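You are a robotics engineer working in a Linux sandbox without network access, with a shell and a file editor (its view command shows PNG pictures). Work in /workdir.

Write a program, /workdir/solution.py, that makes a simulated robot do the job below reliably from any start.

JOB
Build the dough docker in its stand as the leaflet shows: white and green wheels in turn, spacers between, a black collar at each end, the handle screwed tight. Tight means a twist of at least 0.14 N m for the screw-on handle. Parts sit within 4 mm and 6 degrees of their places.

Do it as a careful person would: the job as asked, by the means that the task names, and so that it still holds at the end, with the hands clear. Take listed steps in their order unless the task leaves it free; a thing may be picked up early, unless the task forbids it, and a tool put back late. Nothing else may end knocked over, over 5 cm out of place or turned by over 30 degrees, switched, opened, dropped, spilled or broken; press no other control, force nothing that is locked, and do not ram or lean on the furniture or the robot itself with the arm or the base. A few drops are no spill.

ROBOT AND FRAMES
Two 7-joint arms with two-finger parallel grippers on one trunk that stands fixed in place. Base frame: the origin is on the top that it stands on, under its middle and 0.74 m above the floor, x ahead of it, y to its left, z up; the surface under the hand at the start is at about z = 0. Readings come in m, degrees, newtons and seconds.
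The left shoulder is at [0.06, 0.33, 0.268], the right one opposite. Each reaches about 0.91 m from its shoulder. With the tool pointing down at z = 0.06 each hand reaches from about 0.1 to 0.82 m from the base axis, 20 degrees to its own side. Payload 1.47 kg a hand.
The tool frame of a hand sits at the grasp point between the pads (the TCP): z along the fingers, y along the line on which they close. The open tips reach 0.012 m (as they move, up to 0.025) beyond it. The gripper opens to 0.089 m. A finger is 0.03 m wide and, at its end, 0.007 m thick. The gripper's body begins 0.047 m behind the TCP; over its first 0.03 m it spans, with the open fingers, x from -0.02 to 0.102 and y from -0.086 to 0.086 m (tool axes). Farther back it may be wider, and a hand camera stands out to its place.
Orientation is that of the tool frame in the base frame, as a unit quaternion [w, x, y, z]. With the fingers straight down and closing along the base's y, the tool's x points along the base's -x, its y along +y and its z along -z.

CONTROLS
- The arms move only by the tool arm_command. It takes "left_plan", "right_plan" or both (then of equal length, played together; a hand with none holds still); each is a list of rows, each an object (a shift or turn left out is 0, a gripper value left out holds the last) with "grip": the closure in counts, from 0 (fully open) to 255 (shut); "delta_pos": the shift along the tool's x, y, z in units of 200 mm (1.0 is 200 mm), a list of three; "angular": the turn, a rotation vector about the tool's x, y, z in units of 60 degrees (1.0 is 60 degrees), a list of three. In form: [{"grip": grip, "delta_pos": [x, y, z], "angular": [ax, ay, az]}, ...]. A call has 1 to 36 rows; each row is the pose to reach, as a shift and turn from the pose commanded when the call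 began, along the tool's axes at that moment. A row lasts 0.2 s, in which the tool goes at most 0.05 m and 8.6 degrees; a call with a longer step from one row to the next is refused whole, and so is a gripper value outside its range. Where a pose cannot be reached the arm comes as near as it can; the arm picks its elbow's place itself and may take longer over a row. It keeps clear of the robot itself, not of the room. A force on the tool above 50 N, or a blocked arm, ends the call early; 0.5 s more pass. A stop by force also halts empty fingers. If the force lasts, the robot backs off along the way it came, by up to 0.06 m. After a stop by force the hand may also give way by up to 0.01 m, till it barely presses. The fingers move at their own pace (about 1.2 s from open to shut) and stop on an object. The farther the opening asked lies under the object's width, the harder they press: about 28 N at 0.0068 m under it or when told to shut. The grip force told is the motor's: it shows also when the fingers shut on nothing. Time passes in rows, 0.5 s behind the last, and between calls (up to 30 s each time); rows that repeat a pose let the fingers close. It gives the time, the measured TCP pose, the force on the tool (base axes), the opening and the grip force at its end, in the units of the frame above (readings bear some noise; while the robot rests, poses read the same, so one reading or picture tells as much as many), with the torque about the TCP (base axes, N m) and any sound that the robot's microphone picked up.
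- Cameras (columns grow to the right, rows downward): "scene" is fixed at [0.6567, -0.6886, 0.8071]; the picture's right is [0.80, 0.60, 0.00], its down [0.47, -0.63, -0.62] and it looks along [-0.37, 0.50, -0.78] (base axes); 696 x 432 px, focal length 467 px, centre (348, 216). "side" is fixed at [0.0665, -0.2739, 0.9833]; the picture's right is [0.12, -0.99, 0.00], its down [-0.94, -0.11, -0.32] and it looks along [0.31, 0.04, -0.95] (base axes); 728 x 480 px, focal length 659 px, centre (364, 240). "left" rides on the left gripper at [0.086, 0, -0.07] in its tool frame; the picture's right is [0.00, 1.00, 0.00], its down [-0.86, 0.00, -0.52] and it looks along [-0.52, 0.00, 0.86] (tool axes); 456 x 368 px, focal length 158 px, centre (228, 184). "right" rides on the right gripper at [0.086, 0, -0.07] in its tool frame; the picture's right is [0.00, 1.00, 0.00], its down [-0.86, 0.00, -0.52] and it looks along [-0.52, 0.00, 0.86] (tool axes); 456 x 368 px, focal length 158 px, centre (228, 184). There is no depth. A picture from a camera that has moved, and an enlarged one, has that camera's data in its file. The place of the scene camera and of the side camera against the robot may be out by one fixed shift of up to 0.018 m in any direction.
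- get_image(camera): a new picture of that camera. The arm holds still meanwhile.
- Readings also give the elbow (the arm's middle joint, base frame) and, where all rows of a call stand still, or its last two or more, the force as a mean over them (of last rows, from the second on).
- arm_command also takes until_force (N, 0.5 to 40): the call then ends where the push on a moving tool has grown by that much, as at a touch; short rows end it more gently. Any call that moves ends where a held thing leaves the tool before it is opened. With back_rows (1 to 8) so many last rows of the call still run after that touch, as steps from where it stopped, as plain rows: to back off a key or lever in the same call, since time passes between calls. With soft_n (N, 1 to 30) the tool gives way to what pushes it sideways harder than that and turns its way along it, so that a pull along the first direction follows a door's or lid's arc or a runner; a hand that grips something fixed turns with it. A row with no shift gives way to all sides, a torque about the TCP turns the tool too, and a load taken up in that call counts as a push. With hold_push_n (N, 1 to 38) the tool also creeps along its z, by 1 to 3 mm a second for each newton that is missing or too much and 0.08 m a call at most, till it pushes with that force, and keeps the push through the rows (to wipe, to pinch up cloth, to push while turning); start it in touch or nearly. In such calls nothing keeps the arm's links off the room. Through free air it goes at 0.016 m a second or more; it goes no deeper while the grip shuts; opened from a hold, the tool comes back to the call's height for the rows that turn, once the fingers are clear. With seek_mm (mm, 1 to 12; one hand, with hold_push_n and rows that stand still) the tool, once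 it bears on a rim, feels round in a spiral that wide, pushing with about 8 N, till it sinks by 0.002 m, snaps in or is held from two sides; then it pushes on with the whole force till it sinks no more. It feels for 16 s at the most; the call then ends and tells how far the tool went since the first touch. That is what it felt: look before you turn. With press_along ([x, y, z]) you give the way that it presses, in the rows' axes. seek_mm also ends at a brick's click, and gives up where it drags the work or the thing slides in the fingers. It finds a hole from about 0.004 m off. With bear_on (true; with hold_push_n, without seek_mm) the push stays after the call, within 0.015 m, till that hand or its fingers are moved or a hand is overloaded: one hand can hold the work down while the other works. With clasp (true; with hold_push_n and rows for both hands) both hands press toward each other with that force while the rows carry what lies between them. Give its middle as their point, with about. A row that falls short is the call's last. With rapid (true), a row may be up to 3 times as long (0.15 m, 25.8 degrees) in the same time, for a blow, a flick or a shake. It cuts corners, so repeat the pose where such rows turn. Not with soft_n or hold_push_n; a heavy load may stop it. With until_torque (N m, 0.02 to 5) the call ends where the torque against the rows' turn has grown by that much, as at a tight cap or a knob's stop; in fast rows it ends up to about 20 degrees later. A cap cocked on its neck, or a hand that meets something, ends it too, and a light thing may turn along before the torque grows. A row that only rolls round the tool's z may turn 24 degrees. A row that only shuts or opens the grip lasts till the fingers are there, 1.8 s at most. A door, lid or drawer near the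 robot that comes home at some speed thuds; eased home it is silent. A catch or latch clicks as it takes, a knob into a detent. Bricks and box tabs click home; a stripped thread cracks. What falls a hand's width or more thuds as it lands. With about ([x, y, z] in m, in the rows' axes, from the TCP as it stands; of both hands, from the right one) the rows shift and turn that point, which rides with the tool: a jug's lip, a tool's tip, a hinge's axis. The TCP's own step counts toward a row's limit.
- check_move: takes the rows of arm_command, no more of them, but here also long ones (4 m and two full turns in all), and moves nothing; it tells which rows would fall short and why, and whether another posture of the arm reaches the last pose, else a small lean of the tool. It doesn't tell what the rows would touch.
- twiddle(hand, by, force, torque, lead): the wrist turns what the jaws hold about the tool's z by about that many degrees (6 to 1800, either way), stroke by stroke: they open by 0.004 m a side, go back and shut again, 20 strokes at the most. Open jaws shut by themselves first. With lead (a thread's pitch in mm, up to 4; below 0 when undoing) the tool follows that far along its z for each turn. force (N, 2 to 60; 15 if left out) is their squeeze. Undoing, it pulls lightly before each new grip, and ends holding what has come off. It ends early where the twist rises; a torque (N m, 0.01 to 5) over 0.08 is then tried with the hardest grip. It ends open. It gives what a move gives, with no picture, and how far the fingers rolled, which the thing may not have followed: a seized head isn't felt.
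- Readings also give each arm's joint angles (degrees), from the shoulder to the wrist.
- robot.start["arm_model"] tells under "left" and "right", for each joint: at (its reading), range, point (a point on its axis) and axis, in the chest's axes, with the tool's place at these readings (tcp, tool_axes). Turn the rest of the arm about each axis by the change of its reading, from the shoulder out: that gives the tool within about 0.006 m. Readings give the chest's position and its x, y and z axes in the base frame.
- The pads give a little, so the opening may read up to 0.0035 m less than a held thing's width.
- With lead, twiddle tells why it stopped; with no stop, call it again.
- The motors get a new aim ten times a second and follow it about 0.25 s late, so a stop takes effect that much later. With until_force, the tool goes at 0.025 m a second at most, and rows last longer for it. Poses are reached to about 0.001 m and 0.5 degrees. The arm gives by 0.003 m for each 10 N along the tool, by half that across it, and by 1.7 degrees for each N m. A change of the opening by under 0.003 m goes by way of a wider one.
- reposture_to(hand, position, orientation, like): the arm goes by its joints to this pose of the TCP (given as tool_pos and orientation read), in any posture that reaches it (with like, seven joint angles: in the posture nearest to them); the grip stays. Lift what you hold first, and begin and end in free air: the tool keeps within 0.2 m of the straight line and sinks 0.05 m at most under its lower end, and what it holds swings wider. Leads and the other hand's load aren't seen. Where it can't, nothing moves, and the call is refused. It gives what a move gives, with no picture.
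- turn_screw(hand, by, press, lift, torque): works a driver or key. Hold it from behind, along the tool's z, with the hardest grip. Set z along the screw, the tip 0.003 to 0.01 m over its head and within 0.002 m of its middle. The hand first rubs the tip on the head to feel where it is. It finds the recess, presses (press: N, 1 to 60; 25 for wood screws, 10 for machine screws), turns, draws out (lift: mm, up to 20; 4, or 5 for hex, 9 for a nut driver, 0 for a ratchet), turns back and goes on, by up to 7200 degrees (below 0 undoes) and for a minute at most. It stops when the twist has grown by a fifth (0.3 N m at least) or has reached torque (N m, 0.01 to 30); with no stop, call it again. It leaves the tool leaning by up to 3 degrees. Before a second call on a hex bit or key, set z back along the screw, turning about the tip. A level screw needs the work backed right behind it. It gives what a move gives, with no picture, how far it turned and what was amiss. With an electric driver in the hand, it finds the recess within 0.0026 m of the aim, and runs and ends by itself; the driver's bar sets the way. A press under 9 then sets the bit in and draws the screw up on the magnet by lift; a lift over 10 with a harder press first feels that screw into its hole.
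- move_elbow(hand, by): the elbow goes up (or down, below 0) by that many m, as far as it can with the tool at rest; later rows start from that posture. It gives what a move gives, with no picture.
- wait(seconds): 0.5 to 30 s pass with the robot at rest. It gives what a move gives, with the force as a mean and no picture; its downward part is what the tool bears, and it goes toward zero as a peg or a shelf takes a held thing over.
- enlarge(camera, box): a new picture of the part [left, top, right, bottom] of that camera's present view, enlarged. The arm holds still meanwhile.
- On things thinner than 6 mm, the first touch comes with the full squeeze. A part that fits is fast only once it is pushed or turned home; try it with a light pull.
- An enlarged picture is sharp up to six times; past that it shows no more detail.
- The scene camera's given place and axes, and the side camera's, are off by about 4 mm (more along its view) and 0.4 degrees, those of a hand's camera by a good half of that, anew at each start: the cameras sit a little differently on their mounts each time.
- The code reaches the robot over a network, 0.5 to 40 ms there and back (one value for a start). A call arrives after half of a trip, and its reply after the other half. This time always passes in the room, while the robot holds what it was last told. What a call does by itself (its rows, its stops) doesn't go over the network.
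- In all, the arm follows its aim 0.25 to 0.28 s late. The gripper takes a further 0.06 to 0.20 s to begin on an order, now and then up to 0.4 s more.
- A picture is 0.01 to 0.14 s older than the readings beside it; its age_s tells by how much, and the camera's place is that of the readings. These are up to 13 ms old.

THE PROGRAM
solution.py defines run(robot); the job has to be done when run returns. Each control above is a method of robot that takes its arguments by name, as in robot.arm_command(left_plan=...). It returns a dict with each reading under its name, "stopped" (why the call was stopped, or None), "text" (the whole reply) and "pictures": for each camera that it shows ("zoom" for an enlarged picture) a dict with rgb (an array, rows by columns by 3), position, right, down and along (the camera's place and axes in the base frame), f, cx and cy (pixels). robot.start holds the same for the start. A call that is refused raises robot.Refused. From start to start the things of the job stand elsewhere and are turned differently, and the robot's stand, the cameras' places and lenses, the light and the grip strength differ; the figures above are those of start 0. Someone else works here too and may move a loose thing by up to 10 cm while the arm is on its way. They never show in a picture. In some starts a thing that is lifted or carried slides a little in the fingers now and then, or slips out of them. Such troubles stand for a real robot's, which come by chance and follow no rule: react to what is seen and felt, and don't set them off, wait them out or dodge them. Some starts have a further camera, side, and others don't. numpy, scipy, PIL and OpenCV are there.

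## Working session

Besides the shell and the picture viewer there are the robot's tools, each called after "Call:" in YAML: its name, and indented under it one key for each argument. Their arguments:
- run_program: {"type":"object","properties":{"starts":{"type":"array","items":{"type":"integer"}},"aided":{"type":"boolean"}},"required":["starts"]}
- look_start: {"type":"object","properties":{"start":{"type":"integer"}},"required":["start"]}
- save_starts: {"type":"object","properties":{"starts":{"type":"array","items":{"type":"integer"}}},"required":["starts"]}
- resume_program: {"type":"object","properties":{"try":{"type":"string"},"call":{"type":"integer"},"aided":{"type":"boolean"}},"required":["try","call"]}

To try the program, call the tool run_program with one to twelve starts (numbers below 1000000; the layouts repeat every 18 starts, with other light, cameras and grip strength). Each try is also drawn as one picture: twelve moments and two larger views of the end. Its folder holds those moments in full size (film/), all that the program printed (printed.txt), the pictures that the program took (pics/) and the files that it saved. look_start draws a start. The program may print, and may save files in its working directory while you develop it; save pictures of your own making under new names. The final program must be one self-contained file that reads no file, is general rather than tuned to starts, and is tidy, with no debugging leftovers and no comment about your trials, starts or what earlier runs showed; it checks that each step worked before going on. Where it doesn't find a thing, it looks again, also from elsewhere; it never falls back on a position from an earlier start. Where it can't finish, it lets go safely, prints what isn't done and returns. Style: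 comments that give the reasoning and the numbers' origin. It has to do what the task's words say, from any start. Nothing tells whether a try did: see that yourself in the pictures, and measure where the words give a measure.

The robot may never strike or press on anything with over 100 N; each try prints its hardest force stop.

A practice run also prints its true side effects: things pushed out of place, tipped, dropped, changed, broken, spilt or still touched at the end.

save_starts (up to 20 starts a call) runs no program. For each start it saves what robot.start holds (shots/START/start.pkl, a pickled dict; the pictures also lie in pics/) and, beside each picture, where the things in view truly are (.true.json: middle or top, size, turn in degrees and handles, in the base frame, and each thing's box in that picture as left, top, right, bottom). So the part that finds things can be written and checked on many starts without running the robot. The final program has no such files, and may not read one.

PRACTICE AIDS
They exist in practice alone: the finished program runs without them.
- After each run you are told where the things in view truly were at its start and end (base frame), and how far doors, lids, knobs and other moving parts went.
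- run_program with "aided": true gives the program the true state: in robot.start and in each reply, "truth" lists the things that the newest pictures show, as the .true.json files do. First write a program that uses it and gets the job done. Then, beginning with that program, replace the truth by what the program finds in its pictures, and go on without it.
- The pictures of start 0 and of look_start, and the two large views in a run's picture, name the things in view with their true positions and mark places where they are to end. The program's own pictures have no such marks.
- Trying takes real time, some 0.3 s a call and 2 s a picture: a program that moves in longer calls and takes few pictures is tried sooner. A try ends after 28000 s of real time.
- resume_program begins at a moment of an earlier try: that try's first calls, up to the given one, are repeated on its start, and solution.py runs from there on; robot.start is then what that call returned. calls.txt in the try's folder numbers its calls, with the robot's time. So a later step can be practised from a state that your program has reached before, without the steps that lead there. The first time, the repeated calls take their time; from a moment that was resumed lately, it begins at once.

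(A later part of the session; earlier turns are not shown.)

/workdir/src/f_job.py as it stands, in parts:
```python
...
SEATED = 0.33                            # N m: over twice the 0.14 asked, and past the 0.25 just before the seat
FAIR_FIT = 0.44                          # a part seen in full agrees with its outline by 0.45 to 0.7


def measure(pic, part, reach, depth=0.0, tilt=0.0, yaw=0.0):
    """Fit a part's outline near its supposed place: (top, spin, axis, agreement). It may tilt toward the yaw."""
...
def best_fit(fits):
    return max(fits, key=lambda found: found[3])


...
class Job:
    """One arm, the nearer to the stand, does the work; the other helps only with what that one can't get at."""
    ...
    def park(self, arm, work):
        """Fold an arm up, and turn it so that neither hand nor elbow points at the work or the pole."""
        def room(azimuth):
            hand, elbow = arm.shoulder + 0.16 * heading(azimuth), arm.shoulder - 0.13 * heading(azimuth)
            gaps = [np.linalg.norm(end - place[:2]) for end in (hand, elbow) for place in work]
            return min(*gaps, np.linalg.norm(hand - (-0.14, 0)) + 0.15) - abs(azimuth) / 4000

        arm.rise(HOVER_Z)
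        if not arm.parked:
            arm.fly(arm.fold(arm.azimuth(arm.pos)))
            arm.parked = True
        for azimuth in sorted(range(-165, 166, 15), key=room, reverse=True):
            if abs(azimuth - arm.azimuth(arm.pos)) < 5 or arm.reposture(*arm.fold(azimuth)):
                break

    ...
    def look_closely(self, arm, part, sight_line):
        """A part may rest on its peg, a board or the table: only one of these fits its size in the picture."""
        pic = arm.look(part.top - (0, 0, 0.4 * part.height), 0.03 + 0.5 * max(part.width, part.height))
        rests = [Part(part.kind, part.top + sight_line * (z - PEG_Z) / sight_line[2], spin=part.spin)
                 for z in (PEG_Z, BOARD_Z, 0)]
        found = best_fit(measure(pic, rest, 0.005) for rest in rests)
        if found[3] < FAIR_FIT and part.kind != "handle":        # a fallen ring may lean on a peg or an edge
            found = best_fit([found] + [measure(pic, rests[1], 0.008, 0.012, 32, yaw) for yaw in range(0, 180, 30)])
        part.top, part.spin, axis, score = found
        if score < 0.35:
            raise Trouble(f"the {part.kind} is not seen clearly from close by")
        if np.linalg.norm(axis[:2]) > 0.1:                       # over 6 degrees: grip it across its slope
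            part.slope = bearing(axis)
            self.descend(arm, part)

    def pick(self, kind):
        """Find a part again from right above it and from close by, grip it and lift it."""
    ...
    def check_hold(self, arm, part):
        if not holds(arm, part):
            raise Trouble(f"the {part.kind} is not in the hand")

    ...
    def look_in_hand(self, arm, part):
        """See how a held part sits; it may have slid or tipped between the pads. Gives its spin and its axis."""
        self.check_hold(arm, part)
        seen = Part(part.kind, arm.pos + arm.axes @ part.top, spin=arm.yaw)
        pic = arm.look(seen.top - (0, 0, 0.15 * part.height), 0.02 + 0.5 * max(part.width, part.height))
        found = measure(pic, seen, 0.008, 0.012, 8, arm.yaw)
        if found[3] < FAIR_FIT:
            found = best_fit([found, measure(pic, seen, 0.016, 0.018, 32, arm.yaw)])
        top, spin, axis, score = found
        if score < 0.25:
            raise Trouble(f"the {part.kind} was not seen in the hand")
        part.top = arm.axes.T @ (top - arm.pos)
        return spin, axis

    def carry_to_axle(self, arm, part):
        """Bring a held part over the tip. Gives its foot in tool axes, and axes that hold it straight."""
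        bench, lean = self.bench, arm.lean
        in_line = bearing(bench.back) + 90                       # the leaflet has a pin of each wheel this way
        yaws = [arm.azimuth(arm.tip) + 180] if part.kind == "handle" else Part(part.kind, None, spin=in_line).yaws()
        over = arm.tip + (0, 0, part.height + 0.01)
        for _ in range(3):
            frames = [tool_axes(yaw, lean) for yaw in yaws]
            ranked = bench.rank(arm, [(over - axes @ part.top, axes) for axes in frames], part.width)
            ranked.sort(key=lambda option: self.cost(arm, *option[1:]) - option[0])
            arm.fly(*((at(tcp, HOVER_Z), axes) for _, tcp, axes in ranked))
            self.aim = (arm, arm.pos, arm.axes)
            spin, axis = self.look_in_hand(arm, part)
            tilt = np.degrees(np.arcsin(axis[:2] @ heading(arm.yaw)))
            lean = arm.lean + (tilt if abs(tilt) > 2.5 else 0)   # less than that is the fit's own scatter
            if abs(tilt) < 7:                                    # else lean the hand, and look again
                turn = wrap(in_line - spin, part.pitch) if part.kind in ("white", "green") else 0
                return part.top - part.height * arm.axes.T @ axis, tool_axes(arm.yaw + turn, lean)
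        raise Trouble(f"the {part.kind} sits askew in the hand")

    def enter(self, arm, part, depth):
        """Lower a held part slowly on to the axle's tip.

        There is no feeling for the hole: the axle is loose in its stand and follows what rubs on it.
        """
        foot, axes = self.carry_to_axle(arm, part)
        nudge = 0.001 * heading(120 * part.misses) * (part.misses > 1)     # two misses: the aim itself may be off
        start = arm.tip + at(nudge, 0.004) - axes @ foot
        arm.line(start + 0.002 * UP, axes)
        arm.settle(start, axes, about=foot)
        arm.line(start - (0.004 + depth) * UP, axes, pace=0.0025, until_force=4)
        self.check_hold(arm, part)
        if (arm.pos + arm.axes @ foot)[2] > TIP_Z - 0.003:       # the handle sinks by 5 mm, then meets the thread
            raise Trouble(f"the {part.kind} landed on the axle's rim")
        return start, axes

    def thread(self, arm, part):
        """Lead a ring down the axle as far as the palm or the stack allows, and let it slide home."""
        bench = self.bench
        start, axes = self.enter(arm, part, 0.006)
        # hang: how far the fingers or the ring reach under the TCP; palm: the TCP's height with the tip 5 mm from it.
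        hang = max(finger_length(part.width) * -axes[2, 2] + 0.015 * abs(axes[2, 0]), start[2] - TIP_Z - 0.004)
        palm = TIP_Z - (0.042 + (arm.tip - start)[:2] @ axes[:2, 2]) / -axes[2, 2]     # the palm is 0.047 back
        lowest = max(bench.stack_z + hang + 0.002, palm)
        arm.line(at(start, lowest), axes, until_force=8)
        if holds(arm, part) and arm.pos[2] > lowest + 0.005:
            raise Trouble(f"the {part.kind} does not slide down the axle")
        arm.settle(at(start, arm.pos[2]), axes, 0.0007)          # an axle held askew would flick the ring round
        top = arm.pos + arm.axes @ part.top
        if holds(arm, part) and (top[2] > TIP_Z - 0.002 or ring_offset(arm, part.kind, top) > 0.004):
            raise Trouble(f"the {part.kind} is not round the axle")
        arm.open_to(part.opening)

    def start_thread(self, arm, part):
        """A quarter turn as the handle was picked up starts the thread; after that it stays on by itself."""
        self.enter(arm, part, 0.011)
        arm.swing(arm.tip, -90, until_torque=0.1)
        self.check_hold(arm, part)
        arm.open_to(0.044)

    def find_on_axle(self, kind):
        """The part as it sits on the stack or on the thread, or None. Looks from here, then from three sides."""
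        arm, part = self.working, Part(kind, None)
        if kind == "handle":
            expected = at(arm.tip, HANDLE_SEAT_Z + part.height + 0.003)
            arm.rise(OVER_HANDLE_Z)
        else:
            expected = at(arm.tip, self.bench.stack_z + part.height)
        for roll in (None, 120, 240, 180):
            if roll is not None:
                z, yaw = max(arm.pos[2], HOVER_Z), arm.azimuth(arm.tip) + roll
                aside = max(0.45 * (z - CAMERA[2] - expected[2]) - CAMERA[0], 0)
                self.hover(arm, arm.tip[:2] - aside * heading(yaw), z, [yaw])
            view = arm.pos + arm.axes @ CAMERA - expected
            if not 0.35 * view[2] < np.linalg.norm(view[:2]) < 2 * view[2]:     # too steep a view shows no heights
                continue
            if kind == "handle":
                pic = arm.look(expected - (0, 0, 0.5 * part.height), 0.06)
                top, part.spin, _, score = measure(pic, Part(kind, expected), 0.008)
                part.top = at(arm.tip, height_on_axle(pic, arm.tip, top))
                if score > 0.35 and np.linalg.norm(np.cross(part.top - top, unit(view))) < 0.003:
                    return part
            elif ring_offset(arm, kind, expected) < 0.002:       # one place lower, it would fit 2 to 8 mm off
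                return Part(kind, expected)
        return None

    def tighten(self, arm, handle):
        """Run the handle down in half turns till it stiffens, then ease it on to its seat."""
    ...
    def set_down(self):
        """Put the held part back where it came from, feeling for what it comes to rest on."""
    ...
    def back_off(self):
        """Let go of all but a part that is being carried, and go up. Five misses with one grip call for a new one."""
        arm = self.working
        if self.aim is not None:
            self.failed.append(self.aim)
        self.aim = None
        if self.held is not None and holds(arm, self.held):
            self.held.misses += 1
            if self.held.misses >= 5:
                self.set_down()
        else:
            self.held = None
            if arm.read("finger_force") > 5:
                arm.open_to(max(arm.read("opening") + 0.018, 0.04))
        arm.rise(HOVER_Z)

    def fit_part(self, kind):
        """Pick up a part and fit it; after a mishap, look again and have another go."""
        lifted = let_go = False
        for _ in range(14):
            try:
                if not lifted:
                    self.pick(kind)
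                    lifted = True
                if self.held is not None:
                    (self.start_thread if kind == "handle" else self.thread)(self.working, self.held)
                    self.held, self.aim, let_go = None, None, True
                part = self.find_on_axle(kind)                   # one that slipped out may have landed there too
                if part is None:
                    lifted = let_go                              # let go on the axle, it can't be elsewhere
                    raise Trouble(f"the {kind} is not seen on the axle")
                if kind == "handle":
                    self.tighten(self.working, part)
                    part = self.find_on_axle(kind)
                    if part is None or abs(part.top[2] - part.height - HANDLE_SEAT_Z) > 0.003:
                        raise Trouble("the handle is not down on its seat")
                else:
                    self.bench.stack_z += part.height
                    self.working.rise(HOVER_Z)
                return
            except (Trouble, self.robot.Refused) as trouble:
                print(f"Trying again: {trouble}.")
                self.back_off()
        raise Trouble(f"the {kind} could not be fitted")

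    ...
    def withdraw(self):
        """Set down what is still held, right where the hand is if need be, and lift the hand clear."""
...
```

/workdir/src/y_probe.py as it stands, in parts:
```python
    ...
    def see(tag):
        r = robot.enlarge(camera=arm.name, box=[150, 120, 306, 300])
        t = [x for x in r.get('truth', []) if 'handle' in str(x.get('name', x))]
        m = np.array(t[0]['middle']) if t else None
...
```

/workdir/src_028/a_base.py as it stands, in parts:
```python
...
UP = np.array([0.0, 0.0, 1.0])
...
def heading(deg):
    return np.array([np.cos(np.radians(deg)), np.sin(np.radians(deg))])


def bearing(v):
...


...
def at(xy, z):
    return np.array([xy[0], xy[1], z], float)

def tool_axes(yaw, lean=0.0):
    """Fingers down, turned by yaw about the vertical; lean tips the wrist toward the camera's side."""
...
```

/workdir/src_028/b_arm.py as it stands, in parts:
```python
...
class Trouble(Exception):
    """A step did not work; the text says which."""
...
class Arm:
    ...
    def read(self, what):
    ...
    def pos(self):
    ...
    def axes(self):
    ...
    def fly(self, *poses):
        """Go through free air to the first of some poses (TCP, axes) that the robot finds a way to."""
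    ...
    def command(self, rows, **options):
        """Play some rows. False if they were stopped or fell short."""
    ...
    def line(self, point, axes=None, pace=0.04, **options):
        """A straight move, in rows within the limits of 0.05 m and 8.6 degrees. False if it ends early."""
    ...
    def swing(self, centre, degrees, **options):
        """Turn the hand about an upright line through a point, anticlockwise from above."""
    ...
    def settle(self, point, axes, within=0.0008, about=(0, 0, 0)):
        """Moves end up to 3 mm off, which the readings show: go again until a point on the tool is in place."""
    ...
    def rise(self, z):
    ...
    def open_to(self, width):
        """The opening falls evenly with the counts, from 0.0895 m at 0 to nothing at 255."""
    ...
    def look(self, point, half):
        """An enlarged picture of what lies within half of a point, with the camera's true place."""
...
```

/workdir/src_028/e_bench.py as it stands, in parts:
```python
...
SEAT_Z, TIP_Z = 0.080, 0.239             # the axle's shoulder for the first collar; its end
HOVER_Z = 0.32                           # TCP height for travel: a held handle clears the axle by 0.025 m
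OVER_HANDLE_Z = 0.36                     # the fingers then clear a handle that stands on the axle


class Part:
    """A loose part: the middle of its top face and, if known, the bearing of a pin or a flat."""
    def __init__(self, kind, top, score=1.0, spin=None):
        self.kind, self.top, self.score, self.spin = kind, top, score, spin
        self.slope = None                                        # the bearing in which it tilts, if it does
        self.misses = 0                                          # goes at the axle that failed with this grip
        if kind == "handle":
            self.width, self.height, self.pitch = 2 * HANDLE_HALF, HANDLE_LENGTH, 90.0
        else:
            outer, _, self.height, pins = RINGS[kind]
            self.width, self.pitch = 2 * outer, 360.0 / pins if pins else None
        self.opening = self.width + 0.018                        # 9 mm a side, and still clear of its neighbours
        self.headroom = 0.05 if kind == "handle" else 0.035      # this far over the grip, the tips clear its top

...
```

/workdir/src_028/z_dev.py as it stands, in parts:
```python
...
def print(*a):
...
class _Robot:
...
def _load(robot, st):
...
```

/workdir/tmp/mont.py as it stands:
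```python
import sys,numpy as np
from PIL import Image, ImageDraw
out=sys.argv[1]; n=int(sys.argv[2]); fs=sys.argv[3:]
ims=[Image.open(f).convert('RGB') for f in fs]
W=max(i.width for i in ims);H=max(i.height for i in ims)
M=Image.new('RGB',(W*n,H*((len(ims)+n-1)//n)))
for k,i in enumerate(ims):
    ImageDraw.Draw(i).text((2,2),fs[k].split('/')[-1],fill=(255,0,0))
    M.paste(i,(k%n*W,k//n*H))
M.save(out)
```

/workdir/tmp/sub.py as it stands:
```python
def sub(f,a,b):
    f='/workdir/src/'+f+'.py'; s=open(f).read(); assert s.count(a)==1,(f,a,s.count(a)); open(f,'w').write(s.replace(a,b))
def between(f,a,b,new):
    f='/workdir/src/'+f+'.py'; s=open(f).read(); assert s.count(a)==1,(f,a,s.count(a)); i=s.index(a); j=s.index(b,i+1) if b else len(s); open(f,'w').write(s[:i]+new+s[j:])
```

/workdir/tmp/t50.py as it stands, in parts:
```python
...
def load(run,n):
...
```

Call:
resume_program:
  try: "028_start172"
  call: 404
  aided: true

```text
start 172: the program crashed; ended at 497 s after 2 calls; force stops 0; side effects: docker handle is still touched; picture: runs/030_start172/film.png
truly, at the start (base frame, m): end collar middle [0.137, -0.013, 0.025], turned -143.0 degrees; fine pin wheel middle [0.596, 0.167, 0.025], turned -132.0 degrees; spacer middle [0.184, 0.022, 0.025], turned -129.0 degrees; coarse pin wheel middle [0.352, -0.053, 0.025], turned -122.0 degrees; spacer middle [0.23, 0.056, 0.025], turned -115.0 degrees; fine pin wheel middle [0.53, 0.111, 0.025], turned -104.0 degrees; spacer middle [0.277, 0.091, 0.025], turned -101.0 degrees; coarse pin wheel middle [0.23, -0.035, 0.025], turned -94.0 degrees; spacer middle [0.495, 0.291, 0.025], turned -83.0 degrees; fine pin wheel middle [0.54, 0.233, 0.025], turned -76.0 degrees; spacer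 middle [0.451, 0.254, 0.025], turned -69.0 degrees; coarse pin wheel middle [0.3, 0.017, 0.025], turned -66.0 degrees; spacer middle [0.407, 0.216, 0.025], turned -55.0 degrees; fine pin wheel middle [0.473, 0.177, 0.025], turned -48.0 degrees; end collar middle [0.539, 0.329, 0.025], turned -41.0 degrees; screw-on handle middle [0.282, -0.104, 0.058], turned -143.0 degrees
truly, at the end (base frame, m): end collar middle [0.34, 0.155, 0.085], turned -148.0 degrees; fine pin wheel middle [0.339, 0.156, 0.208], turned -137.0 degrees; spacer middle [0.339, 0.155, 0.179], turned -126.0 degrees; coarse pin wheel middle [0.34, 0.155, 0.151], turned -137.0 degrees; spacer middle [0.339, 0.156, 0.142], turned -127.0 degrees; fine pin wheel middle [0.339, 0.155, 0.132], turned -94.0 degrees; spacer middle [0.339, 0.155, 0.123], turned -99.0 degrees; coarse pin wheel middle [0.339, 0.155, 0.189], turned -65.0 degrees; spacer middle [0.339, 0.155, 0.198], turned -87.0 degrees; fine pin wheel middle [0.339, 0.155, 0.17], turned -69.0 degrees; spacer middle [0.339, 0.156, 0.161], turned -62.0 degrees; coarse pin wheel middle [0.339, 0.155, 0.114], turned -63.0 degrees; spacer middle [0.339, 0.155, 0.104], turned -57.0 degrees; fine pin wheel middle [0.339, 0.155, 0.095], turned -67.0 degrees; end collar middle [0.34, 0.156, 0.218], turned -40.0 degrees; screw-on handle middle [0.281, -0.102, 0.303], turned -143.0 degrees
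Traceback (most recent call last):
  File "solution.py", line 1257, in run
    see('lifted')
    ~~~^^^^^^^^^^
  File "solution.py", line 1255, in see
    m = np.array(t[0]['middle']) if t else None
                 ~~~~^^^^^^^^^^
KeyError: 'middle'
```

```bash
cd /workdir; python3 - <<'EOF'
s=open('src/y_probe.py').read()
s=s.replace("""        m = np.array(t[0]['middle']) if t else None
        print(tag, 'lean %.1f' % arm.lean, 'w', arm.read('opening'), 'F', arm.read('finger_force'), None if m is None else arm.axes.T @ (m - arm.pos) * 1000, t[0].get('size') if t else '')""",
"""        print(tag, arm.read('tool_pos'), 'lean %.1f' % arm.lean, 'w', arm.read('opening'), 'F', arm.read('finger_force'), str(t)[:230])""")
open('src/y_probe.py','w').write(s)
EOF
./mk.sh src/y_probe.py
```

```text
(no output)
```

Call:
resume_program:
  try: "028_start176"
  call: 401
  aided: true

```text
start 176: the program ran to its end; ended at 497 s after 16 calls; force stops 0; side effects: docker handle is still touched; picture: runs/031_start176/film.png
truly, at the start (base frame, m): end collar middle [0.13, -0.031, 0.025], turned -143.0 degrees; fine pin wheel middle [0.448, 0.307, 0.025], turned -128.0 degrees; spacer middle [0.176, 0.004, 0.025], turned -129.0 degrees; coarse pin wheel middle [0.345, -0.068, 0.025], turned -122.0 degrees; spacer middle [0.222, 0.039, 0.025], turned -115.0 degrees; fine pin wheel middle [0.386, 0.246, 0.025], turned -100.0 degrees; spacer middle [0.269, 0.074, 0.025], turned -101.0 degrees; coarse pin wheel middle [0.223, -0.052, 0.025], turned -94.0 degrees; spacer middle [0.338, 0.423, 0.025], turned -79.0 degrees; fine pin wheel middle [0.387, 0.369, 0.025], turned -72.0 degrees; spacer middle [0.297, 0.382, 0.025], turned -65.0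 degrees; coarse pin wheel middle [0.293, 0.001, 0.025], turned -66.0 degrees; spacer middle [0.256, 0.342, 0.025], turned -51.0 degrees; fine pin wheel middle [0.325, 0.307, 0.025], turned -44.0 degrees; end collar middle [0.379, 0.464, 0.025], turned -37.0 degrees; screw-on handle middle [0.276, -0.121, 0.058], turned -143.0 degrees
truly, at the end (base frame, m): end collar middle [0.34, 0.156, 0.085], turned -143.0 degrees; fine pin wheel middle [0.34, 0.156, 0.17], turned -139.0 degrees; spacer middle [0.34, 0.156, 0.161], turned -126.0 degrees; coarse pin wheel middle [0.34, 0.156, 0.151], turned -104.0 degrees; fine pin wheel middle [0.339, 0.156, 0.095], turned -93.0 degrees; coarse pin wheel middle [0.34, 0.156, 0.189], turned -67.0 degrees; fine pin wheel middle [0.34, 0.156, 0.208], turned -70.0 degrees; spacer middle [0.339, 0.155, 0.179], turned -65.0 degrees; coarse pin wheel middle [0.339, 0.155, 0.114], turned -66.0 degrees; spacer middle [0.339, 0.155, 0.142], turned -52.0 degrees; fine pin wheel middle [0.34, 0.156, 0.132], turned -49.0 degrees; end collar middle [0.339, 0.155, 0.218], turned -35.0 degrees; screw-on handle middle [0.278, -0.123, 0.273], turned -143.0 degrees; peg board middle [0.251, -0.046, 0.014], turned -143.0 degrees; docker leaflet middle [0.562, -0.072, 0.133], turned -136.0 degrees; docker axle middle [0.339, 0.156, 0.122], turned -135.0 degrees
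lifted [0.2761, -0.1204, 0.319] lean 0.2 w 0.0239 F 28.4 [{'name': 'screw-on handle', 'centre': [0.278, -0.123, 0.274], 'size': [0.024, 0.024, 0.075], 'yaw': -143.0, 'tilt': 7, 'foot_top_z': [0.235, 0.313]}]
waited [0.2762, -0.1208, 0.3195] lean 0.1 w 0.0239 F 27.9 [{'name': 'screw-on handle', 'centre': [0.278, -0.123, 0.273], 'size': [0.024, 0.024, 0.075], 'yaw': -143.0, 'tilt': 7, 'foot_top_z': [0.234, 0.312]}]
lean+ [0.2756, -0.1208, 0.3198] lean 15.0 w 0.0239 F 27.5 [{'name': 'screw-on handle', 'centre': [0.271, -0.113, 0.274], 'size': [0.024, 0.024, 0.075], 'yaw': -143.0, 'tilt': 8, 'foot_top_z': [0.235, 0.314]}]
waited [0.2756, -0.1208, 0.3197] lean 14.9 w 0.0239 F 27.7 [{'name': 'screw-on handle', 'centre': [0.271, -0.113, 0.274], 'size': [0.024, 0.024, 0.075], 'yaw': -143.0, 'tilt': 8, 'foot_top_z': [0.235, 0.313]}]
back [0.2759, -0.1199, 0.3198] lean 0.1 w 0.0239 F 28.0 [{'name': 'screw-on handle', 'centre': [0.278, -0.122, 0.274], 'size': [0.024, 0.024, 0.075], 'yaw': -143.0, 'tilt': 7, 'foot_top_z': [0.235, 0.312]}]
lean- [0.2759, -0.1204, 0.3198] lean -14.9 w 0.0239 F 28.0 [{'name': 'screw-on handle', 'centre': [0.285, -0.132, 0.277], 'size': [0.024, 0.024, 0.075], 'yaw': -143.0, 'tilt': 22, 'foot_top_z': [0.237, 0.316]}]
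waited [0.2757, -0.1204, 0.32] lean -15.1 w 0.0239 F 28.1 [{'name': 'screw-on handle', 'centre': [0.285, -0.132, 0.276], 'size': [0.024, 0.024, 0.075], 'yaw': -143.0, 'tilt': 22, 'foot_top_z': [0.237, 0.316]}]
back [0.2755, -0.1212, 0.3186] lean -0.0 w 0.0239 F 27.4 [{'name': 'screw-on handle', 'centre': [0.278, -0.123, 0.273], 'size': [0.024, 0.024, 0.075], 'yaw': -143.0, 'tilt': 7, 'foot_top_z': [0.234, 0.311]}]
```

```bash
cd /workdir; ls runs/031_start176/pics/*.png runs/030_start172/pics/*.png | tr '\n' ' '; A=$(ls runs/031_start176/pics/*zoom.png | sed -n '1p;3p;6p'); python3 tmp/mont.py tmp/m.png 3 $A $(ls runs/030_start172/pics/*zoom.png | head -1) runs/028_start172/pics/452_zoom.png runs/028_start176/pics/448_zoom.png
```

```text
runs/030_start172/pics/452_left.png runs/030_start172/pics/453_zoom.png runs/031_start176/pics/449_left.png runs/031_start176/pics/450_zoom.png runs/031_start176/pics/452_zoom.png runs/031_start176/pics/454_zoom.png runs/031_start176/pics/456_zoom.png runs/031_start176/pics/458_zoom.png runs/031_start176/pics/460_zoom.png runs/031_start176/pics/462_zoom.png runs/031_start176/pics/464_zoom.png 
```

View /workdir/tmp/m.png

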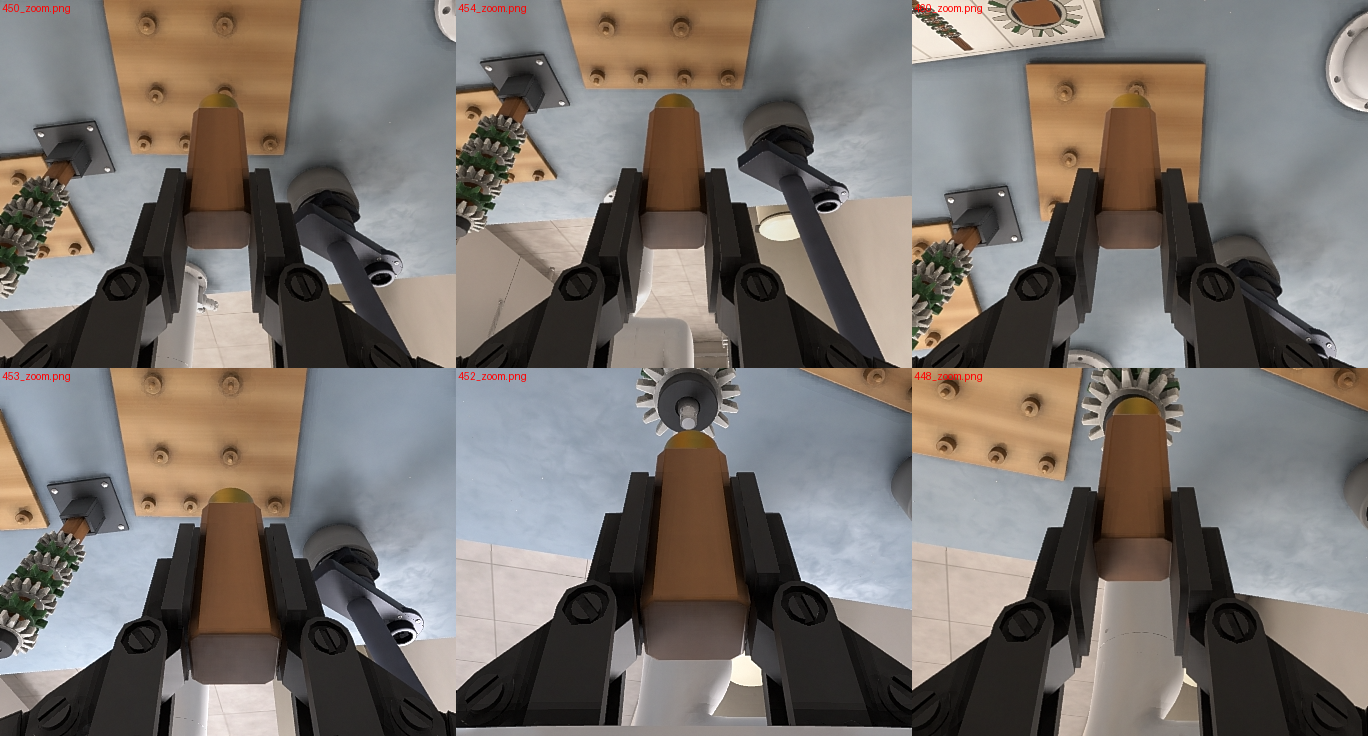

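```bash
cd /workdir; python3 - <<'EOF'
s=open('src/y_probe.py').read()
i=s.index("    see('lifted')")
s=s[:i]+"""    see('start')
    print(arm.read('contact_force'))
    if arm.pos[2] < 0.085:
        arm.line(arm.pos + 0.025 * UP, pace=0.0125); print(arm.read('contact_force'), arm.reply['stopped'], arm.reply['text'][-150:]); see('off peg')
    for z in (0.15, 0.2, 0.26, 0.32):
        arm.line(at(arm.pos, z)); print(arm.read('contact_force'), arm.reply['stopped']); see('up')
"""
s=s.replace("str(t)[:230]","[(x['centre'], x['yaw'], x.get('tilt')) for x in t]")
open('src/y_probe.py','w').write(s)
EOF
./mk.sh src/y_probe.py
```

```text
(no output)
```

Call:
resume_program:
  try: "028_start176"
  call: 399
  aided: true

```text
start 176: the program ran to its end; ended at 482 s after 12 calls; force stops 0; side effects: docker handle is still touched; picture: runs/032_start176/film.png
truly, at the start (base frame, m): end collar middle [0.13, -0.031, 0.025], turned -143.0 degrees; fine pin wheel middle [0.448, 0.307, 0.025], turned -128.0 degrees; spacer middle [0.176, 0.004, 0.025], turned -129.0 degrees; coarse pin wheel middle [0.345, -0.068, 0.025], turned -122.0 degrees; spacer middle [0.222, 0.039, 0.025], turned -115.0 degrees; fine pin wheel middle [0.386, 0.246, 0.025], turned -100.0 degrees; spacer middle [0.269, 0.074, 0.025], turned -101.0 degrees; coarse pin wheel middle [0.223, -0.052, 0.025], turned -94.0 degrees; spacer middle [0.338, 0.423, 0.025], turned -79.0 degrees; fine pin wheel middle [0.387, 0.369, 0.025], turned -72.0 degrees; spacer middle [0.297, 0.382, 0.025], turned -65.0 degrees; coarse pin wheel middle [0.293, 0.001, 0.025], turned -66.0 degrees; spacer middle [0.256, 0.342, 0.025], turned -51.0 degrees; fine pin wheel middle [0.325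, 0.307, 0.025], turned -44.0 degrees; end collar middle [0.379, 0.464, 0.025], turned -37.0 degrees; screw-on handle middle [0.276, -0.121, 0.058], turned -143.0 degrees
truly, at the end (base frame, m): end collar middle [0.34, 0.156, 0.085], turned -143.0 degrees; fine pin wheel middle [0.34, 0.156, 0.17], turned -139.0 degrees; spacer middle [0.34, 0.156, 0.161], turned -126.0 degrees; coarse pin wheel middle [0.34, 0.156, 0.151], turned -104.0 degrees; spacer middle [0.34, 0.156, 0.123], turned -85.0 degrees; fine pin wheel middle [0.339, 0.156, 0.095], turned -93.0 degrees; spacer middle [0.34, 0.155, 0.104], turned -90.0 degrees; coarse pin wheel middle [0.34, 0.156, 0.189], turned -67.0 degrees; spacer middle [0.34, 0.156, 0.198], turned -93.0 degrees; fine pin wheel middle [0.34, 0.156, 0.208], turned -70.0 degrees; spacer middle [0.339, 0.155, 0.179], turned -65.0 degrees; coarse pin wheel middle [0.339, 0.155, 0.114], turned -66.0 degrees; spacer middle [0.339, 0.155, 0.142], turned -52.0 degrees; fine pin wheel middle [0.34, 0.156, 0.132], turned -49.0 degrees; end collar middle [0.339, 0.155, 0.218], turned -35.0 degrees; screw-on handle middle [0.275, -0.121, 0.265], turned -143.0 degrees
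start [0.2751, -0.1197, 0.0761] lean 0.1 w 0.0239 F 27.8 [([0.276, -0.121, 0.058], -143.0, 0)]
[-0.1, 0.3, 0.2]
[-1.0, -0.2, 0.3] None  turn about the tool's z of: [220.0, -170.0]
chest position: [0.0002, -0.0001, 0.2681]
chest axes: [[1.0, 0.0, 0.0], [0.0, 1.0, 0.0], [0.0, 0.0, 1.0]]
off peg [0.2747, -0.1194, 0.1005] lean 0.1 w 0.0239 F 27.7 [([0.276, -0.121, 0.082], -143.0, 0)]
[0.0, 1.2, -1.0] None
up [0.2753, -0.1194, 0.149] lean 0.1 w 0.0239 F 14.7 [([0.277, -0.121, 0.093], -143.0, 5)]
[-0.3, 0.8, -0.9] None
up [0.2747, -0.1191, 0.2007] lean 0.1 w 0.0239 F 27.8 [([0.276, -0.121, 0.144], -143.0, 5)]
[0.6, -0.3, -1.3] None
up [0.2733, -0.1185, 0.2587] lean 0.1 w 0.0239 F 27.6 [([0.275, -0.121, 0.202], -143.0, 5)]
[0.3, -0.1, -0.7] None
up [0.2736, -0.1191, 0.3221] lean 0.1 w 0.0239 F 27.9 [([0.275, -0.121, 0.265], -143.0, 5)]
```

```bash
cd /workdir; cat > tmp/t51.py <<'EOF'
from t50 import *
import time
for run,n in (('028_start176',448),('031_start176',450),('031_start176',454),('028_start172',452),('030_start172',453)):
    p,tcp,A=load(run,n); yaw=bearing(A[:,1])-90
    for drop in np.arange(0,0.045,0.01):
        t0=time.time()
        seen=Part('handle',tcp+A@(0,0,-0.02+drop),spin=yaw)
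        top,spin,axis,s=measure(p,seen,0.008,0.012,16,yaw)
        print(run,n,'%.2f'%drop,'score %.2f'%s,'top',(A.T@(top-tcp)*1000).round(1),'tilt %.1f'%np.degrees(np.arcsin(axis[:2]@heading(yaw))),'%.1fs'%(time.time()-t0))
EOF
cd tmp; python3 t51.py; cd ..; for d in runs/02[3-7]_*; do awk '/>> enter .* handle/{f=1} f&&/stopped in row/{print $7; exit}' $d/log.txt; done | tr '\n' ' '
```

```text
028_start176 448 0.00 score 0.36 top [  9.1  -3.7 -19.6] tilt 10.0 0.7s
028_start176 448 0.01 score 0.44 top [-0.  -5.  -8.3] tilt 14.0 0.5s
028_start176 448 0.02 score 0.55 top [-2.7 -3.6  8.6] tilt 8.0 0.9s
028_start176 448 0.03 score 0.63 top [-5.4 -4.  10. ] tilt 10.0 0.9s
028_start176 448 0.04 score 0.45 top [-3.4 -4.5 15.2] tilt 6.0 0.8s
031_start176 450 0.00 score 0.32 top [  2.9  -5.7 -19.2] tilt 8.0 0.8s
031_start176 450 0.01 score 0.39 top [-4.5 -2.7 -3.8] tilt 17.2 0.8s
031_start176 450 0.02 score 0.57 top [-6.2 -4.2 10.8] tilt 8.8 0.7s
031_start176 450 0.03 score 0.57 top [-6.2 -4.1 10.8] tilt 8.8 0.6s
031_start176 450 0.04 score 0.42 top [-11.6  -5.9  24.4] tilt 8.0 0.7s
031_start176 454 0.00 score 0.35 top [ 11.8  -3.9 -24.9] tilt -8.0 1.3s
031_start176 454 0.01 score 0.41 top [-1.4 -5.3 -7. ] tilt 0.0 0.8s
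031_start176 454 0.02 score 0.52 top [-2.3 -4.4  6.6] tilt -8.0 0.8s
031_start176 454 0.03 score 0.59 top [-6.  -4.  10.6] tilt -6.0 0.6s
031_start176 454 0.04 score 0.43 top [ 1.2 -4.  14.5] tilt -14.8 0.7s
028_start172 452 0.00 score 0.67 top [  2.5   1.7 -18.2] tilt 2.0 0.7s
028_start172 452 0.01 score 0.56 top [  3.9   1.8 -16.9] tilt 0.0 0.5s
028_start172 452 0.02 score 0.43 top [ 6.4  1.6 -2.4] tilt -8.0 0.7s
028_start172 452 0.03 score 0.43 top [ 6.2  2.2 -2.1] tilt -8.0 0.8s
028_start172 452 0.04 score 0.34 top [-0.9  2.8 30.9] tilt -16.0 0.6s
030_start172 453 0.00 score 0.62 top [  4.9   1.2 -19.2] tilt 0.0 0.8s
030_start172 453 0.01 score 0.56 top [  3.6   1.7 -16.9] tilt 0.0 0.7s
030_start172 453 0.02 score 0.42 top [-5.9  2.5 -0.4] tilt 0.0 0.8s
030_start172 453 0.03 score 0.43 top [-2.3  1.4  3.4] tilt -4.0 0.8s
030_start172 453 0.04 score 0.35 top [10.5  2.   9.1] tilt -16.0 0.7s
0.2934] 0.2894] 0.2891] 0.2892] 0.2894] 0.2893] 0.2884] 0.2907] 0.2896] 0.2889] 0.2888] 0.2894] 0.2896] 0.2884] 0.2889] 0.2895] 0.2896] 0.2885] 0.2901] 
```

```bash
cd /workdir; cat > tmp/e4.py <<'EOF'
from sub import *
sub('e_bench','''HOVER_Z = 0.32                           # TCP height for travel: a held handle clears the axle by 0.025 m
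OVER_HANDLE_Z = 0.36                     # the fingers then clear a handle that stands on the axle
''','''HOVER_Z = 0.32                           # TCP height for travel: the fingers or a held ring clear the axle by 0.05 m
OVER_HANDLE_Z = 0.37                     # the same with the handle on the axle, or slid down to the fingers' tips
''')
sub('e_bench','''        self.headroom = 0.05''','''        self.carry_z = OVER_HANDLE_Z if kind == "handle" else HOVER_Z
        self.headroom = 0.05''')
sub('f_job','''        arm.rise(HOVER_Z)
        self.check_hold(arm, part)

''','''        arm.rise(part.carry_z)
        self.check_hold(arm, part)

''')
between('f_job','''        seen = Part(part.kind, arm.pos + arm.axes @ part.top, spin=arm.yaw)
''','''        part.top = arm.axes.T @ (top - arm.pos)
        return spin, axis''','''        top = arm.pos + arm.axes @ part.top
        pic = arm.look(top - 0.15 * part.height * UP, 0.02 + 0.5 * max(part.width, part.height))
        # It can slide down by some 0.6 of its height before it falls; each fit finds it within 4 mm of its guess.
        guesses = [Part(part.kind, top - slide * UP, spin=arm.yaw) for slide in np.arange(0, 0.6 * part.height, 0.007)]
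        ease = 0.13 if part.kind == "handle" else 0              # its long edges agree even when slid along them
        found = best_fit(measure(pic, guess, 0.008, 0.012, 8, arm.yaw) for guess in guesses)
        if found[3] - ease < FAIR_FIT:
            found = best_fit([found] + [measure(pic, guess, 0.016, 0.018, 32, arm.yaw) for guess in guesses[::2]])
        top, spin, axis, score = found
        if score - ease < POOR_FIT:
            raise Trouble(f"the {part.kind} is not seen clearly in the hand")
''')
sub('f_job','''agrees with its outline by 0.45 to 0.7
''','''agrees with its outline by 0.45 to 0.7
POOR_FIT = 0.35                          # an outline in the wrong place can agree that much
''')
sub('f_job','''        if score < 0.35:
            raise Trouble(f"the {part.kind} is not seen clearly from close by")''','''        if score < POOR_FIT:
            raise Trouble(f"the {part.kind} is not seen clearly from close by")''')
sub('f_job','''                if score > 0.35 and np''','''                if score > POOR_FIT and np''')
sub('f_job','''            arm.fly(*((at(tcp, HOVER_Z), axes) for _, tcp, axes in ranked))
            self.aim''','''            arm.fly(*((at(tcp, part.carry_z), axes) for _, tcp, axes in ranked))
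            self.aim''')
sub('f_job','''        arm.line(start + 0.002 * UP, axes)
''','''        if not arm.line(start + 0.002 * UP, axes, until_force=8):
            raise Trouble(f"the {part.kind} did not come down freely to the axle")
''')
between('f_job','''    def start_thread(''','''    def find_on_axle(''','''    def start_thread(self, arm, part):
        """A quarter turn with the carrying grip starts the thread; after that the handle stays on by itself."""
        self.enter(arm, part, 0.011)
        met_thread = arm.reply["stopped"]
        _, axis = self.look_in_hand(arm, part)                   # now, while it can still be lifted off
        foot = arm.pos + arm.axes @ part.top - part.height * axis
        if not met_thread or np.linalg.norm(foot - (arm.tip - 0.005 * UP)) > 0.005:
            raise Trouble("the handle does not sit on the axle's tip")
        arm.swing(arm.tip, -90, until_torque=0.1)
        self.check_hold(arm, part)
        arm.open_to(0.044)

''')
sub('f_job','''        arm.rise(HOVER_Z)
        arm.fly((at(tcp, HOVER_Z), axes))
        arm.line(tcp + 0.04 * UP, axes)''','''        arm.rise(part.carry_z)
        arm.fly((at(tcp, part.carry_z), axes))
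        arm.line(tcp + 0.04 * UP, axes)''')
sub('f_job','''                arm.open_to(max(arm.read("opening") + 0.018, 0.04))
        arm.rise(HOVER_Z)
''','''                arm.open_to(max(arm.read("opening") + 0.018, 0.04))
        arm.rise(OVER_HANDLE_Z if self.to_do == ["handle"] else HOVER_Z)
''')
between('f_job','''        lifted = let_go = False
''','''                if kind == "handle":
                    self.tighten(''','''        lifted = let_go = False
        for _ in range(12):
            try:
                part = self.find_on_axle(kind) if lifted and self.held is None else None     # it may have landed there
                if part is None and (kind == "handle" or not let_go):        # a second ring might make one too many
                    if self.held is None:
                        self.pick(kind)
                        lifted = True
                    (self.start_thread if kind == "handle" else self.thread)(self.working, self.held)
                    self.held, self.aim, let_go = None, None, True
                    part = self.find_on_axle(kind)
                if part is None:
                    raise Trouble(f"the {kind} is not seen on the axle")
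''')
EOF
cd tmp && python3 e4.py; cd ..; ./mk.sh src/z_dev.py; awk 'length>120 {print FILENAME": "FNR": "length}' src/[a-f]_*; grep -n "def fit_part" -A32 src/f_job.py
```

```text
486:    def fit_part(self, kind):
487-        """Pick up a part and fit it; after a mishap, look again and have another go."""
488-        lifted = let_go = False
489-        for _ in range(12):
490-            try:
491-                part = self.find_on_axle(kind) if lifted and self.held is None else None     # it may have landed there
492-                if part is None and (kind == "handle" or not let_go):        # a second ring might make one too many
493-                    if self.held is None:
494-                        self.pick(kind)
495-                        lifted = True
496-                    (self.start_thread if kind == "handle" else self.thread)(self.working, self.held)
497-                    self.held, self.aim, let_go = None, None, True
498-                    part = self.find_on_axle(kind)
499-                if part is None:
500-                    raise Trouble(f"the {kind} is not seen on the axle")
501-                if kind == "handle":
502-                    self.tighten(self.working, part)
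503-                    part = self.find_on_axle(kind)
504-                    if part is None or abs(part.top[2] - part.height - HANDLE_SEAT_Z) > 0.003:
505-                        raise Trouble("the handle is not down on its seat")
506-                else:
507-                    self.bench.stack_z += part.height
508-                    self.working.rise(HOVER_Z)
509-                return
510-            except (Trouble, self.robot.Refused) as trouble:
511-                print(f"Trying again: {trouble}.")
512-                self.back_off()
513-        raise Trouble(f"the {kind} could not be fitted")
514-
515-    def build(self):
516-        """A part leaves the list only once it has been seen in its place."""
517-        self.survey()
518-        while self.to_do:
```

```bash
cd /workdir; cat > tmp/e5.py <<'EOF'
from sub import *
sub('f_job','''                if part is None and (kind == "handle" or not let_go):        # a second ring might make one too many
''','''                if part is None and not let_go:                  # once let go round the axle, it can't be elsewhere
''')
EOF
cd tmp; python3 e5.py; cd ..; cat > src/y_resume.py <<'EOF'

import glob as _glob
def _find_state(robot):
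    for f in sorted(_glob.glob('/workdir/runs/0*/state_*.pkl'), reverse=True):
        n = int(f.split('_')[-1][:-4]); L = open(f.rsplit('/', 1)[0] + '/calls.txt').read().split('\n')
        t = [float(l.split()[1]) for l in L if l.split()[:1] == [str(n)]]
        if t and abs(t[0] - robot.start['t']) < 0.06:
            st = pickle.load(open(f, 'rb'))
            if st['job']['to_do'] == ['handle']: return st
def run(robot):
    robot = _Robot(robot)
    job = _load(robot, _find_state(robot))
    job.bench.parts = [Part(p.kind, p.top, p.score, p.spin) for p in job.bench.parts]
    try:
        while job.to_do:
            job.fit_part(job.to_do[0]); job.to_do.pop(0)
        print('Done')
    except (Trouble, robot.Refused) as t: print('Not done', t)
    job.withdraw()
EOF
cat > src/y_slide.py <<'EOF'

_pick0 = Job.pick
def _sliding(self, kind):
    _pick0(self, kind)
    arm = self.working
    rng = np.random.default_rng(int(self.robot.start['t'] * 10))
    slide, lean = rng.uniform(0.012, 0.036), rng.uniform(-12, 12)
    print('Trying SLIDE %.3f lean %.0f' % (slide, lean))
    top, axes = self.origin; part = self.held; keep = part.top
    self.set_down()
    a2 = tool_axes(arm.yaw, lean)
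    arm.settle(top - a2 @ (0, 0, -0.02 + slide), a2); arm.command([{"grip": 255}])
    arm.line(arm.pos + 0.025 * UP, pace=0.0125); arm.line(at(arm.pos, part.carry_z), axes)
    self.held = part
Job.pick = _sliding
EOF
./mk.sh src/z_dev.py src/y_resume.py src/y_slide.py; for d in runs/024_* runs/027_*; do echo $d $(awk '/>> pick handle/{print n; exit} /^[0-9]+ /{n=$1}' $d/log.txt); done
```

```text
runs/024_start162 356
runs/024_start163 343
runs/024_start164 365
runs/024_start165 364
runs/024_start166 367
runs/024_start167 357
runs/024_start168 350
runs/024_start169 373
runs/024_start170 366
runs/027_start10 457
runs/027_start11 461
runs/027_start9 429
```

Call:
resume_program:
  try: "024_start162"
  call: 356

```text
start 162: the program ran to its end; ended at 608 s after 98 calls; force stops 0; side effects: none; picture: runs/033_start162/film.png
truly, at the start (base frame, m): end collar middle [0.545, -0.443, 0.025], turned -28.0 degrees; fine pin wheel middle [0.283, -0.027, 0.025], turned -52.0 degrees; spacer middle [0.494, -0.416, 0.025], turned -14.0 degrees; coarse pin wheel middle [0.488, -0.232, 0.025], turned -7.0 degrees; spacer middle [0.442, -0.389, 0.025], turned 0.0 degrees; fine pin wheel middle [0.328, -0.102, 0.025], turned -24.0 degrees; spacer middle [0.391, -0.362, 0.025], turned 14.0 degrees; coarse pin wheel middle [0.524, -0.349, 0.025], turned 21.0 degrees; spacer middle [0.144, -0.105, 0.025], turned -3.0 degrees; fine pin wheel middle [0.208, -0.071, 0.025], turned 4.0 degrees; spacer middle [0.173, -0.155, 0.025], turned 11.0 degrees; coarse pin wheel middle [0.447, -0.309, 0.025], turned 49.0 degrees; spacer middle [0.203, -0.205, 0.025], turned 25.0 degrees; fine pin wheel middle [0.253, -0.146, 0.025], turned 32.0 degrees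; end collar middle [0.114, -0.055, 0.025], turned 39.0 degrees; screw-on handle middle [0.565, -0.272, 0.058], turned -28.0 degrees
truly, at the end (base frame, m): end collar middle [0.339, -0.226, 0.218], turned -30.0 degrees; fine pin wheel middle [0.339, -0.226, 0.208], turned -49.0 degrees; spacer middle [0.339, -0.226, 0.198], turned -10.0 degrees; coarse pin wheel middle [0.339, -0.226, 0.151], turned -61.0 degrees; spacer middle [0.34, -0.226, 0.161], turned -4.0 degrees; fine pin wheel middle [0.34, -0.226, 0.132], turned -37.0 degrees; spacer middle [0.339, -0.226, 0.123], turned 27.0 degrees; coarse pin wheel middle [0.339, -0.226, 0.189], turned 20.0 degrees; spacer middle [0.339, -0.226, 0.179], turned -20.0 degrees; fine pin wheel middle [0.339, -0.226, 0.17], turned -7.0 degrees; spacer middle [0.34, -0.226, 0.142], turned 7.0 degrees; coarse pin wheel middle [0.34, -0.226, 0.114], turned 20.0 degrees; spacer middle [0.339, -0.226, 0.104], turned 9.0 degrees; fine pin wheel middle [0.339, -0.226, 0.095], turned 35.0 degrees; end collar middle [0.339, -0.226, 0.085], turned 55.0 degrees; screw-on handle middle [0.339, -0.226, 0.264], turned 17.0 degrees
13 Trying SLIDE 0.014 lean 8
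97 Done
```

Call:
resume_program:
  try: "024_start164"
  call: 365

```text
start 164: the program ran to its end; ended at 612 s after 104 calls; force stops 0; side effects: none; picture: runs/034_start164/film.png
truly, at the start (base frame, m): end collar middle [0.108, 0.016, 0.025], turned -135.0 degrees; fine pin wheel middle [0.605, 0.247, 0.025], turned -114.0 degrees; spacer middle [0.15, 0.057, 0.025], turned -121.0 degrees; coarse pin wheel middle [0.327, 0.008, 0.025], turned -114.0 degrees; spacer middle [0.191, 0.098, 0.025], turned -107.0 degrees; fine pin wheel middle [0.559, 0.173, 0.025], turned -86.0 degrees; spacer middle [0.232, 0.139, 0.025], turned -93.0 degrees; coarse pin wheel middle [0.204, 0.008, 0.025], turned -86.0 degrees; spacer middle [0.47, 0.334, 0.025], turned -65.0 degrees; fine pin wheel middle [0.53, 0.293, 0.025], turned -58.0 degrees; spacer middle [0.44, 0.284, 0.025], turned -51.0 degrees; coarse pin wheel middle [0.266, 0.07, 0.025], turned -58.0 degrees; spacer middle [0.41, 0.235, 0.025], turned -37.0 degrees; fine pin wheel middle [0.485, 0.218, 0.025], turned -30.0 degrees; end collar middle [0.5, 0.384, 0.025], turned -23.0 degrees; screw-on handle middle [0.265, -0.054, 0.058], turned -135.0 degrees
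truly, at the end (base frame, m): end collar middle [0.339, 0.156, 0.218], turned -139.0 degrees; fine pin wheel middle [0.339, 0.156, 0.208], turned -117.0 degrees; spacer middle [0.339, 0.156, 0.179], turned -130.0 degrees; coarse pin wheel middle [0.339, 0.156, 0.189], turned -139.0 degrees; spacer middle [0.339, 0.156, 0.142], turned -111.0 degrees; fine pin wheel middle [0.339, 0.156, 0.132], turned -96.0 degrees; spacer middle [0.339, 0.155, 0.123], turned -109.0 degrees; coarse pin wheel middle [0.339, 0.156, 0.151], turned -69.0 degrees; spacer middle [0.339, 0.155, 0.198], turned -62.0 degrees; fine pin wheel middle [0.34, 0.156, 0.17], turned -49.0 degrees; spacer middle [0.339, 0.156, 0.161], turned -49.0 degrees; coarse pin wheel middle [0.339, 0.156, 0.114], turned -70.0 degrees; spacer middle [0.339, 0.155, 0.104], turned -34.0 degrees; fine pin wheel middle [0.339, 0.156, 0.095], turned -49.0 degrees; end collar middle [0.339, 0.156, 0.085], turned -19.0 degrees; screw-on handle middle [0.339, 0.156, 0.264], turned -125.0 degrees
14 Trying SLIDE 0.016 lean -9
103 Done
```

Call:
resume_program:
  try: "024_start166"
  call: 367

```text
start 166: the program ran to its end; ended at 612 s after 99 calls; force stops 0; side effects: none; picture: runs/035_start166/film.png
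truly, at the start (base frame, m): end collar middle [0.178, -0.365, 0.025], turned -83.0 degrees; fine pin wheel middle [0.377, 0.171, 0.025], turned -100.0 degrees; spacer middle [0.171, -0.307, 0.025], turned -69.0 degrees; coarse pin wheel middle [0.32, -0.198, 0.025], turned -62.0 degrees; spacer middle [0.165, -0.25, 0.025], turned -55.0 degrees; fine pin wheel middle [0.351, 0.088, 0.025], turned -72.0 degrees; spacer middle [0.158, -0.192, 0.025], turned -41.0 degrees; coarse pin wheel middle [0.243, -0.295, 0.025], turned -34.0 degrees; spacer middle [0.225, 0.222, 0.025], turned -51.0 degrees; fine pin wheel middle [0.294, 0.197, 0.025], turned -44.0 degrees; spacer middle [0.208, 0.167, 0.025], turned -37.0 degrees; coarse pin wheel middle [0.233, -0.208, 0.025], turned -6.0 degrees; spacer middle [0.19, 0.112, 0.025], turned -23.0 degrees; fine pin wheel middle [0.268, 0.114, 0.025], turned -16.0 degrees; end collar middle [0.242, 0.278, 0.025], turned -9.0 degrees; screw-on handle middle [0.33, -0.285, 0.058], turned -83.0 degrees
truly, at the end (base frame, m): end collar middle [0.23, -0.05, 0.085], turned -99.0 degrees; fine pin wheel middle [0.23, -0.05, 0.208], turned -93.0 degrees; spacer middle [0.23, -0.05, 0.179], turned -66.0 degrees; coarse pin wheel middle [0.23, -0.05, 0.151], turned -57.0 degrees; spacer middle [0.23, -0.05, 0.142], turned -76.0 degrees; fine pin wheel middle [0.23, -0.05, 0.132], turned -69.0 degrees; spacer middle [0.231, -0.05, 0.104], turned -61.0 degrees; coarse pin wheel middle [0.23, -0.05, 0.189], turned 13.0 degrees; spacer middle [0.23, -0.05, 0.198], turned -58.0 degrees; fine pin wheel middle [0.23, -0.05, 0.17], turned -50.0 degrees; spacer middle [0.23, -0.05, 0.161], turned -42.0 degrees; coarse pin wheel middle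 [0.23, -0.05, 0.114], turned -20.0 degrees; spacer middle [0.23, -0.05, 0.123], turned -34.0 degrees; fine pin wheel middle [0.23, -0.05, 0.095], turned -18.0 degrees; end collar middle [0.23, -0.05, 0.218], turned -11.0 degrees; screw-on handle middle [0.23, -0.05, 0.264], turned -34.0 degrees
12 Trying SLIDE 0.021 lean -9
98 Done
```

```bash
cd /workdir; ls shots | tr '\n' ' '; python3 - <<'EOF'
import json,glob,re,numpy as np
def truth(s):
    out={}
    for f in glob.glob(f'shots/{s}/pics/*.true.json')+glob.glob(f'shots/{s}/*.true.json'):
        d=json.load(open(f)); d=d if isinstance(d,list) else d.get('things',d)
        for x in d: out[x['name']]=x
    return out
T={s:truth(s) for s in range(18)}
print([k for k in T[0]])
for f in sorted(glob.glob('runs/02[3-7]_*/log.txt')):
    s=int(f.split('start')[1].split('/')[0]); l=[x for x in open(f) if x.startswith('   stand')]
    if not l: continue
    v=[float(x) for x in re.findall(r'-?\d+\.\d*',l[0])]; b=np.degrees(np.arctan2(v[3],v[2]))+90
    t=T[s%18]; print(s, 'in_line %.1f'%b, {k:x['yaw'] for k,x in t.items() if 'stand' in k or 'axle' in k})
EOF
```

```text
0 1 10 11 12 13 14 15 16 17 2 3 4 5 6 7 8 9 ['end collar', 'fine pin wheel', 'spacer', 'coarse pin wheel', 'screw-on handle']
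144 in_line 132.0 {}
148 in_line 90.0 {}
152 in_line 132.0 {}
157 in_line 132.0 {}
162 in_line 132.0 {}
163 in_line 132.0 {}
164 in_line 43.0 {}
165 in_line 44.0 {}
166 in_line 90.0 {}
167 in_line 133.0 {}
168 in_line 133.0 {}
169 in_line 132.0 {}
170 in_line 132.0 {}
1 in_line 132.0 {}
2 in_line 43.0 {}
6 in_line 132.0 {}
1 in_line 132.0 {}
2 in_line 43.0 {}
3 in_line 42.0 {}
5 in_line 133.0 {}
10 in_line 43.0 {}
11 in_line 43.0 {}
9 in_line 43.0 {}
```

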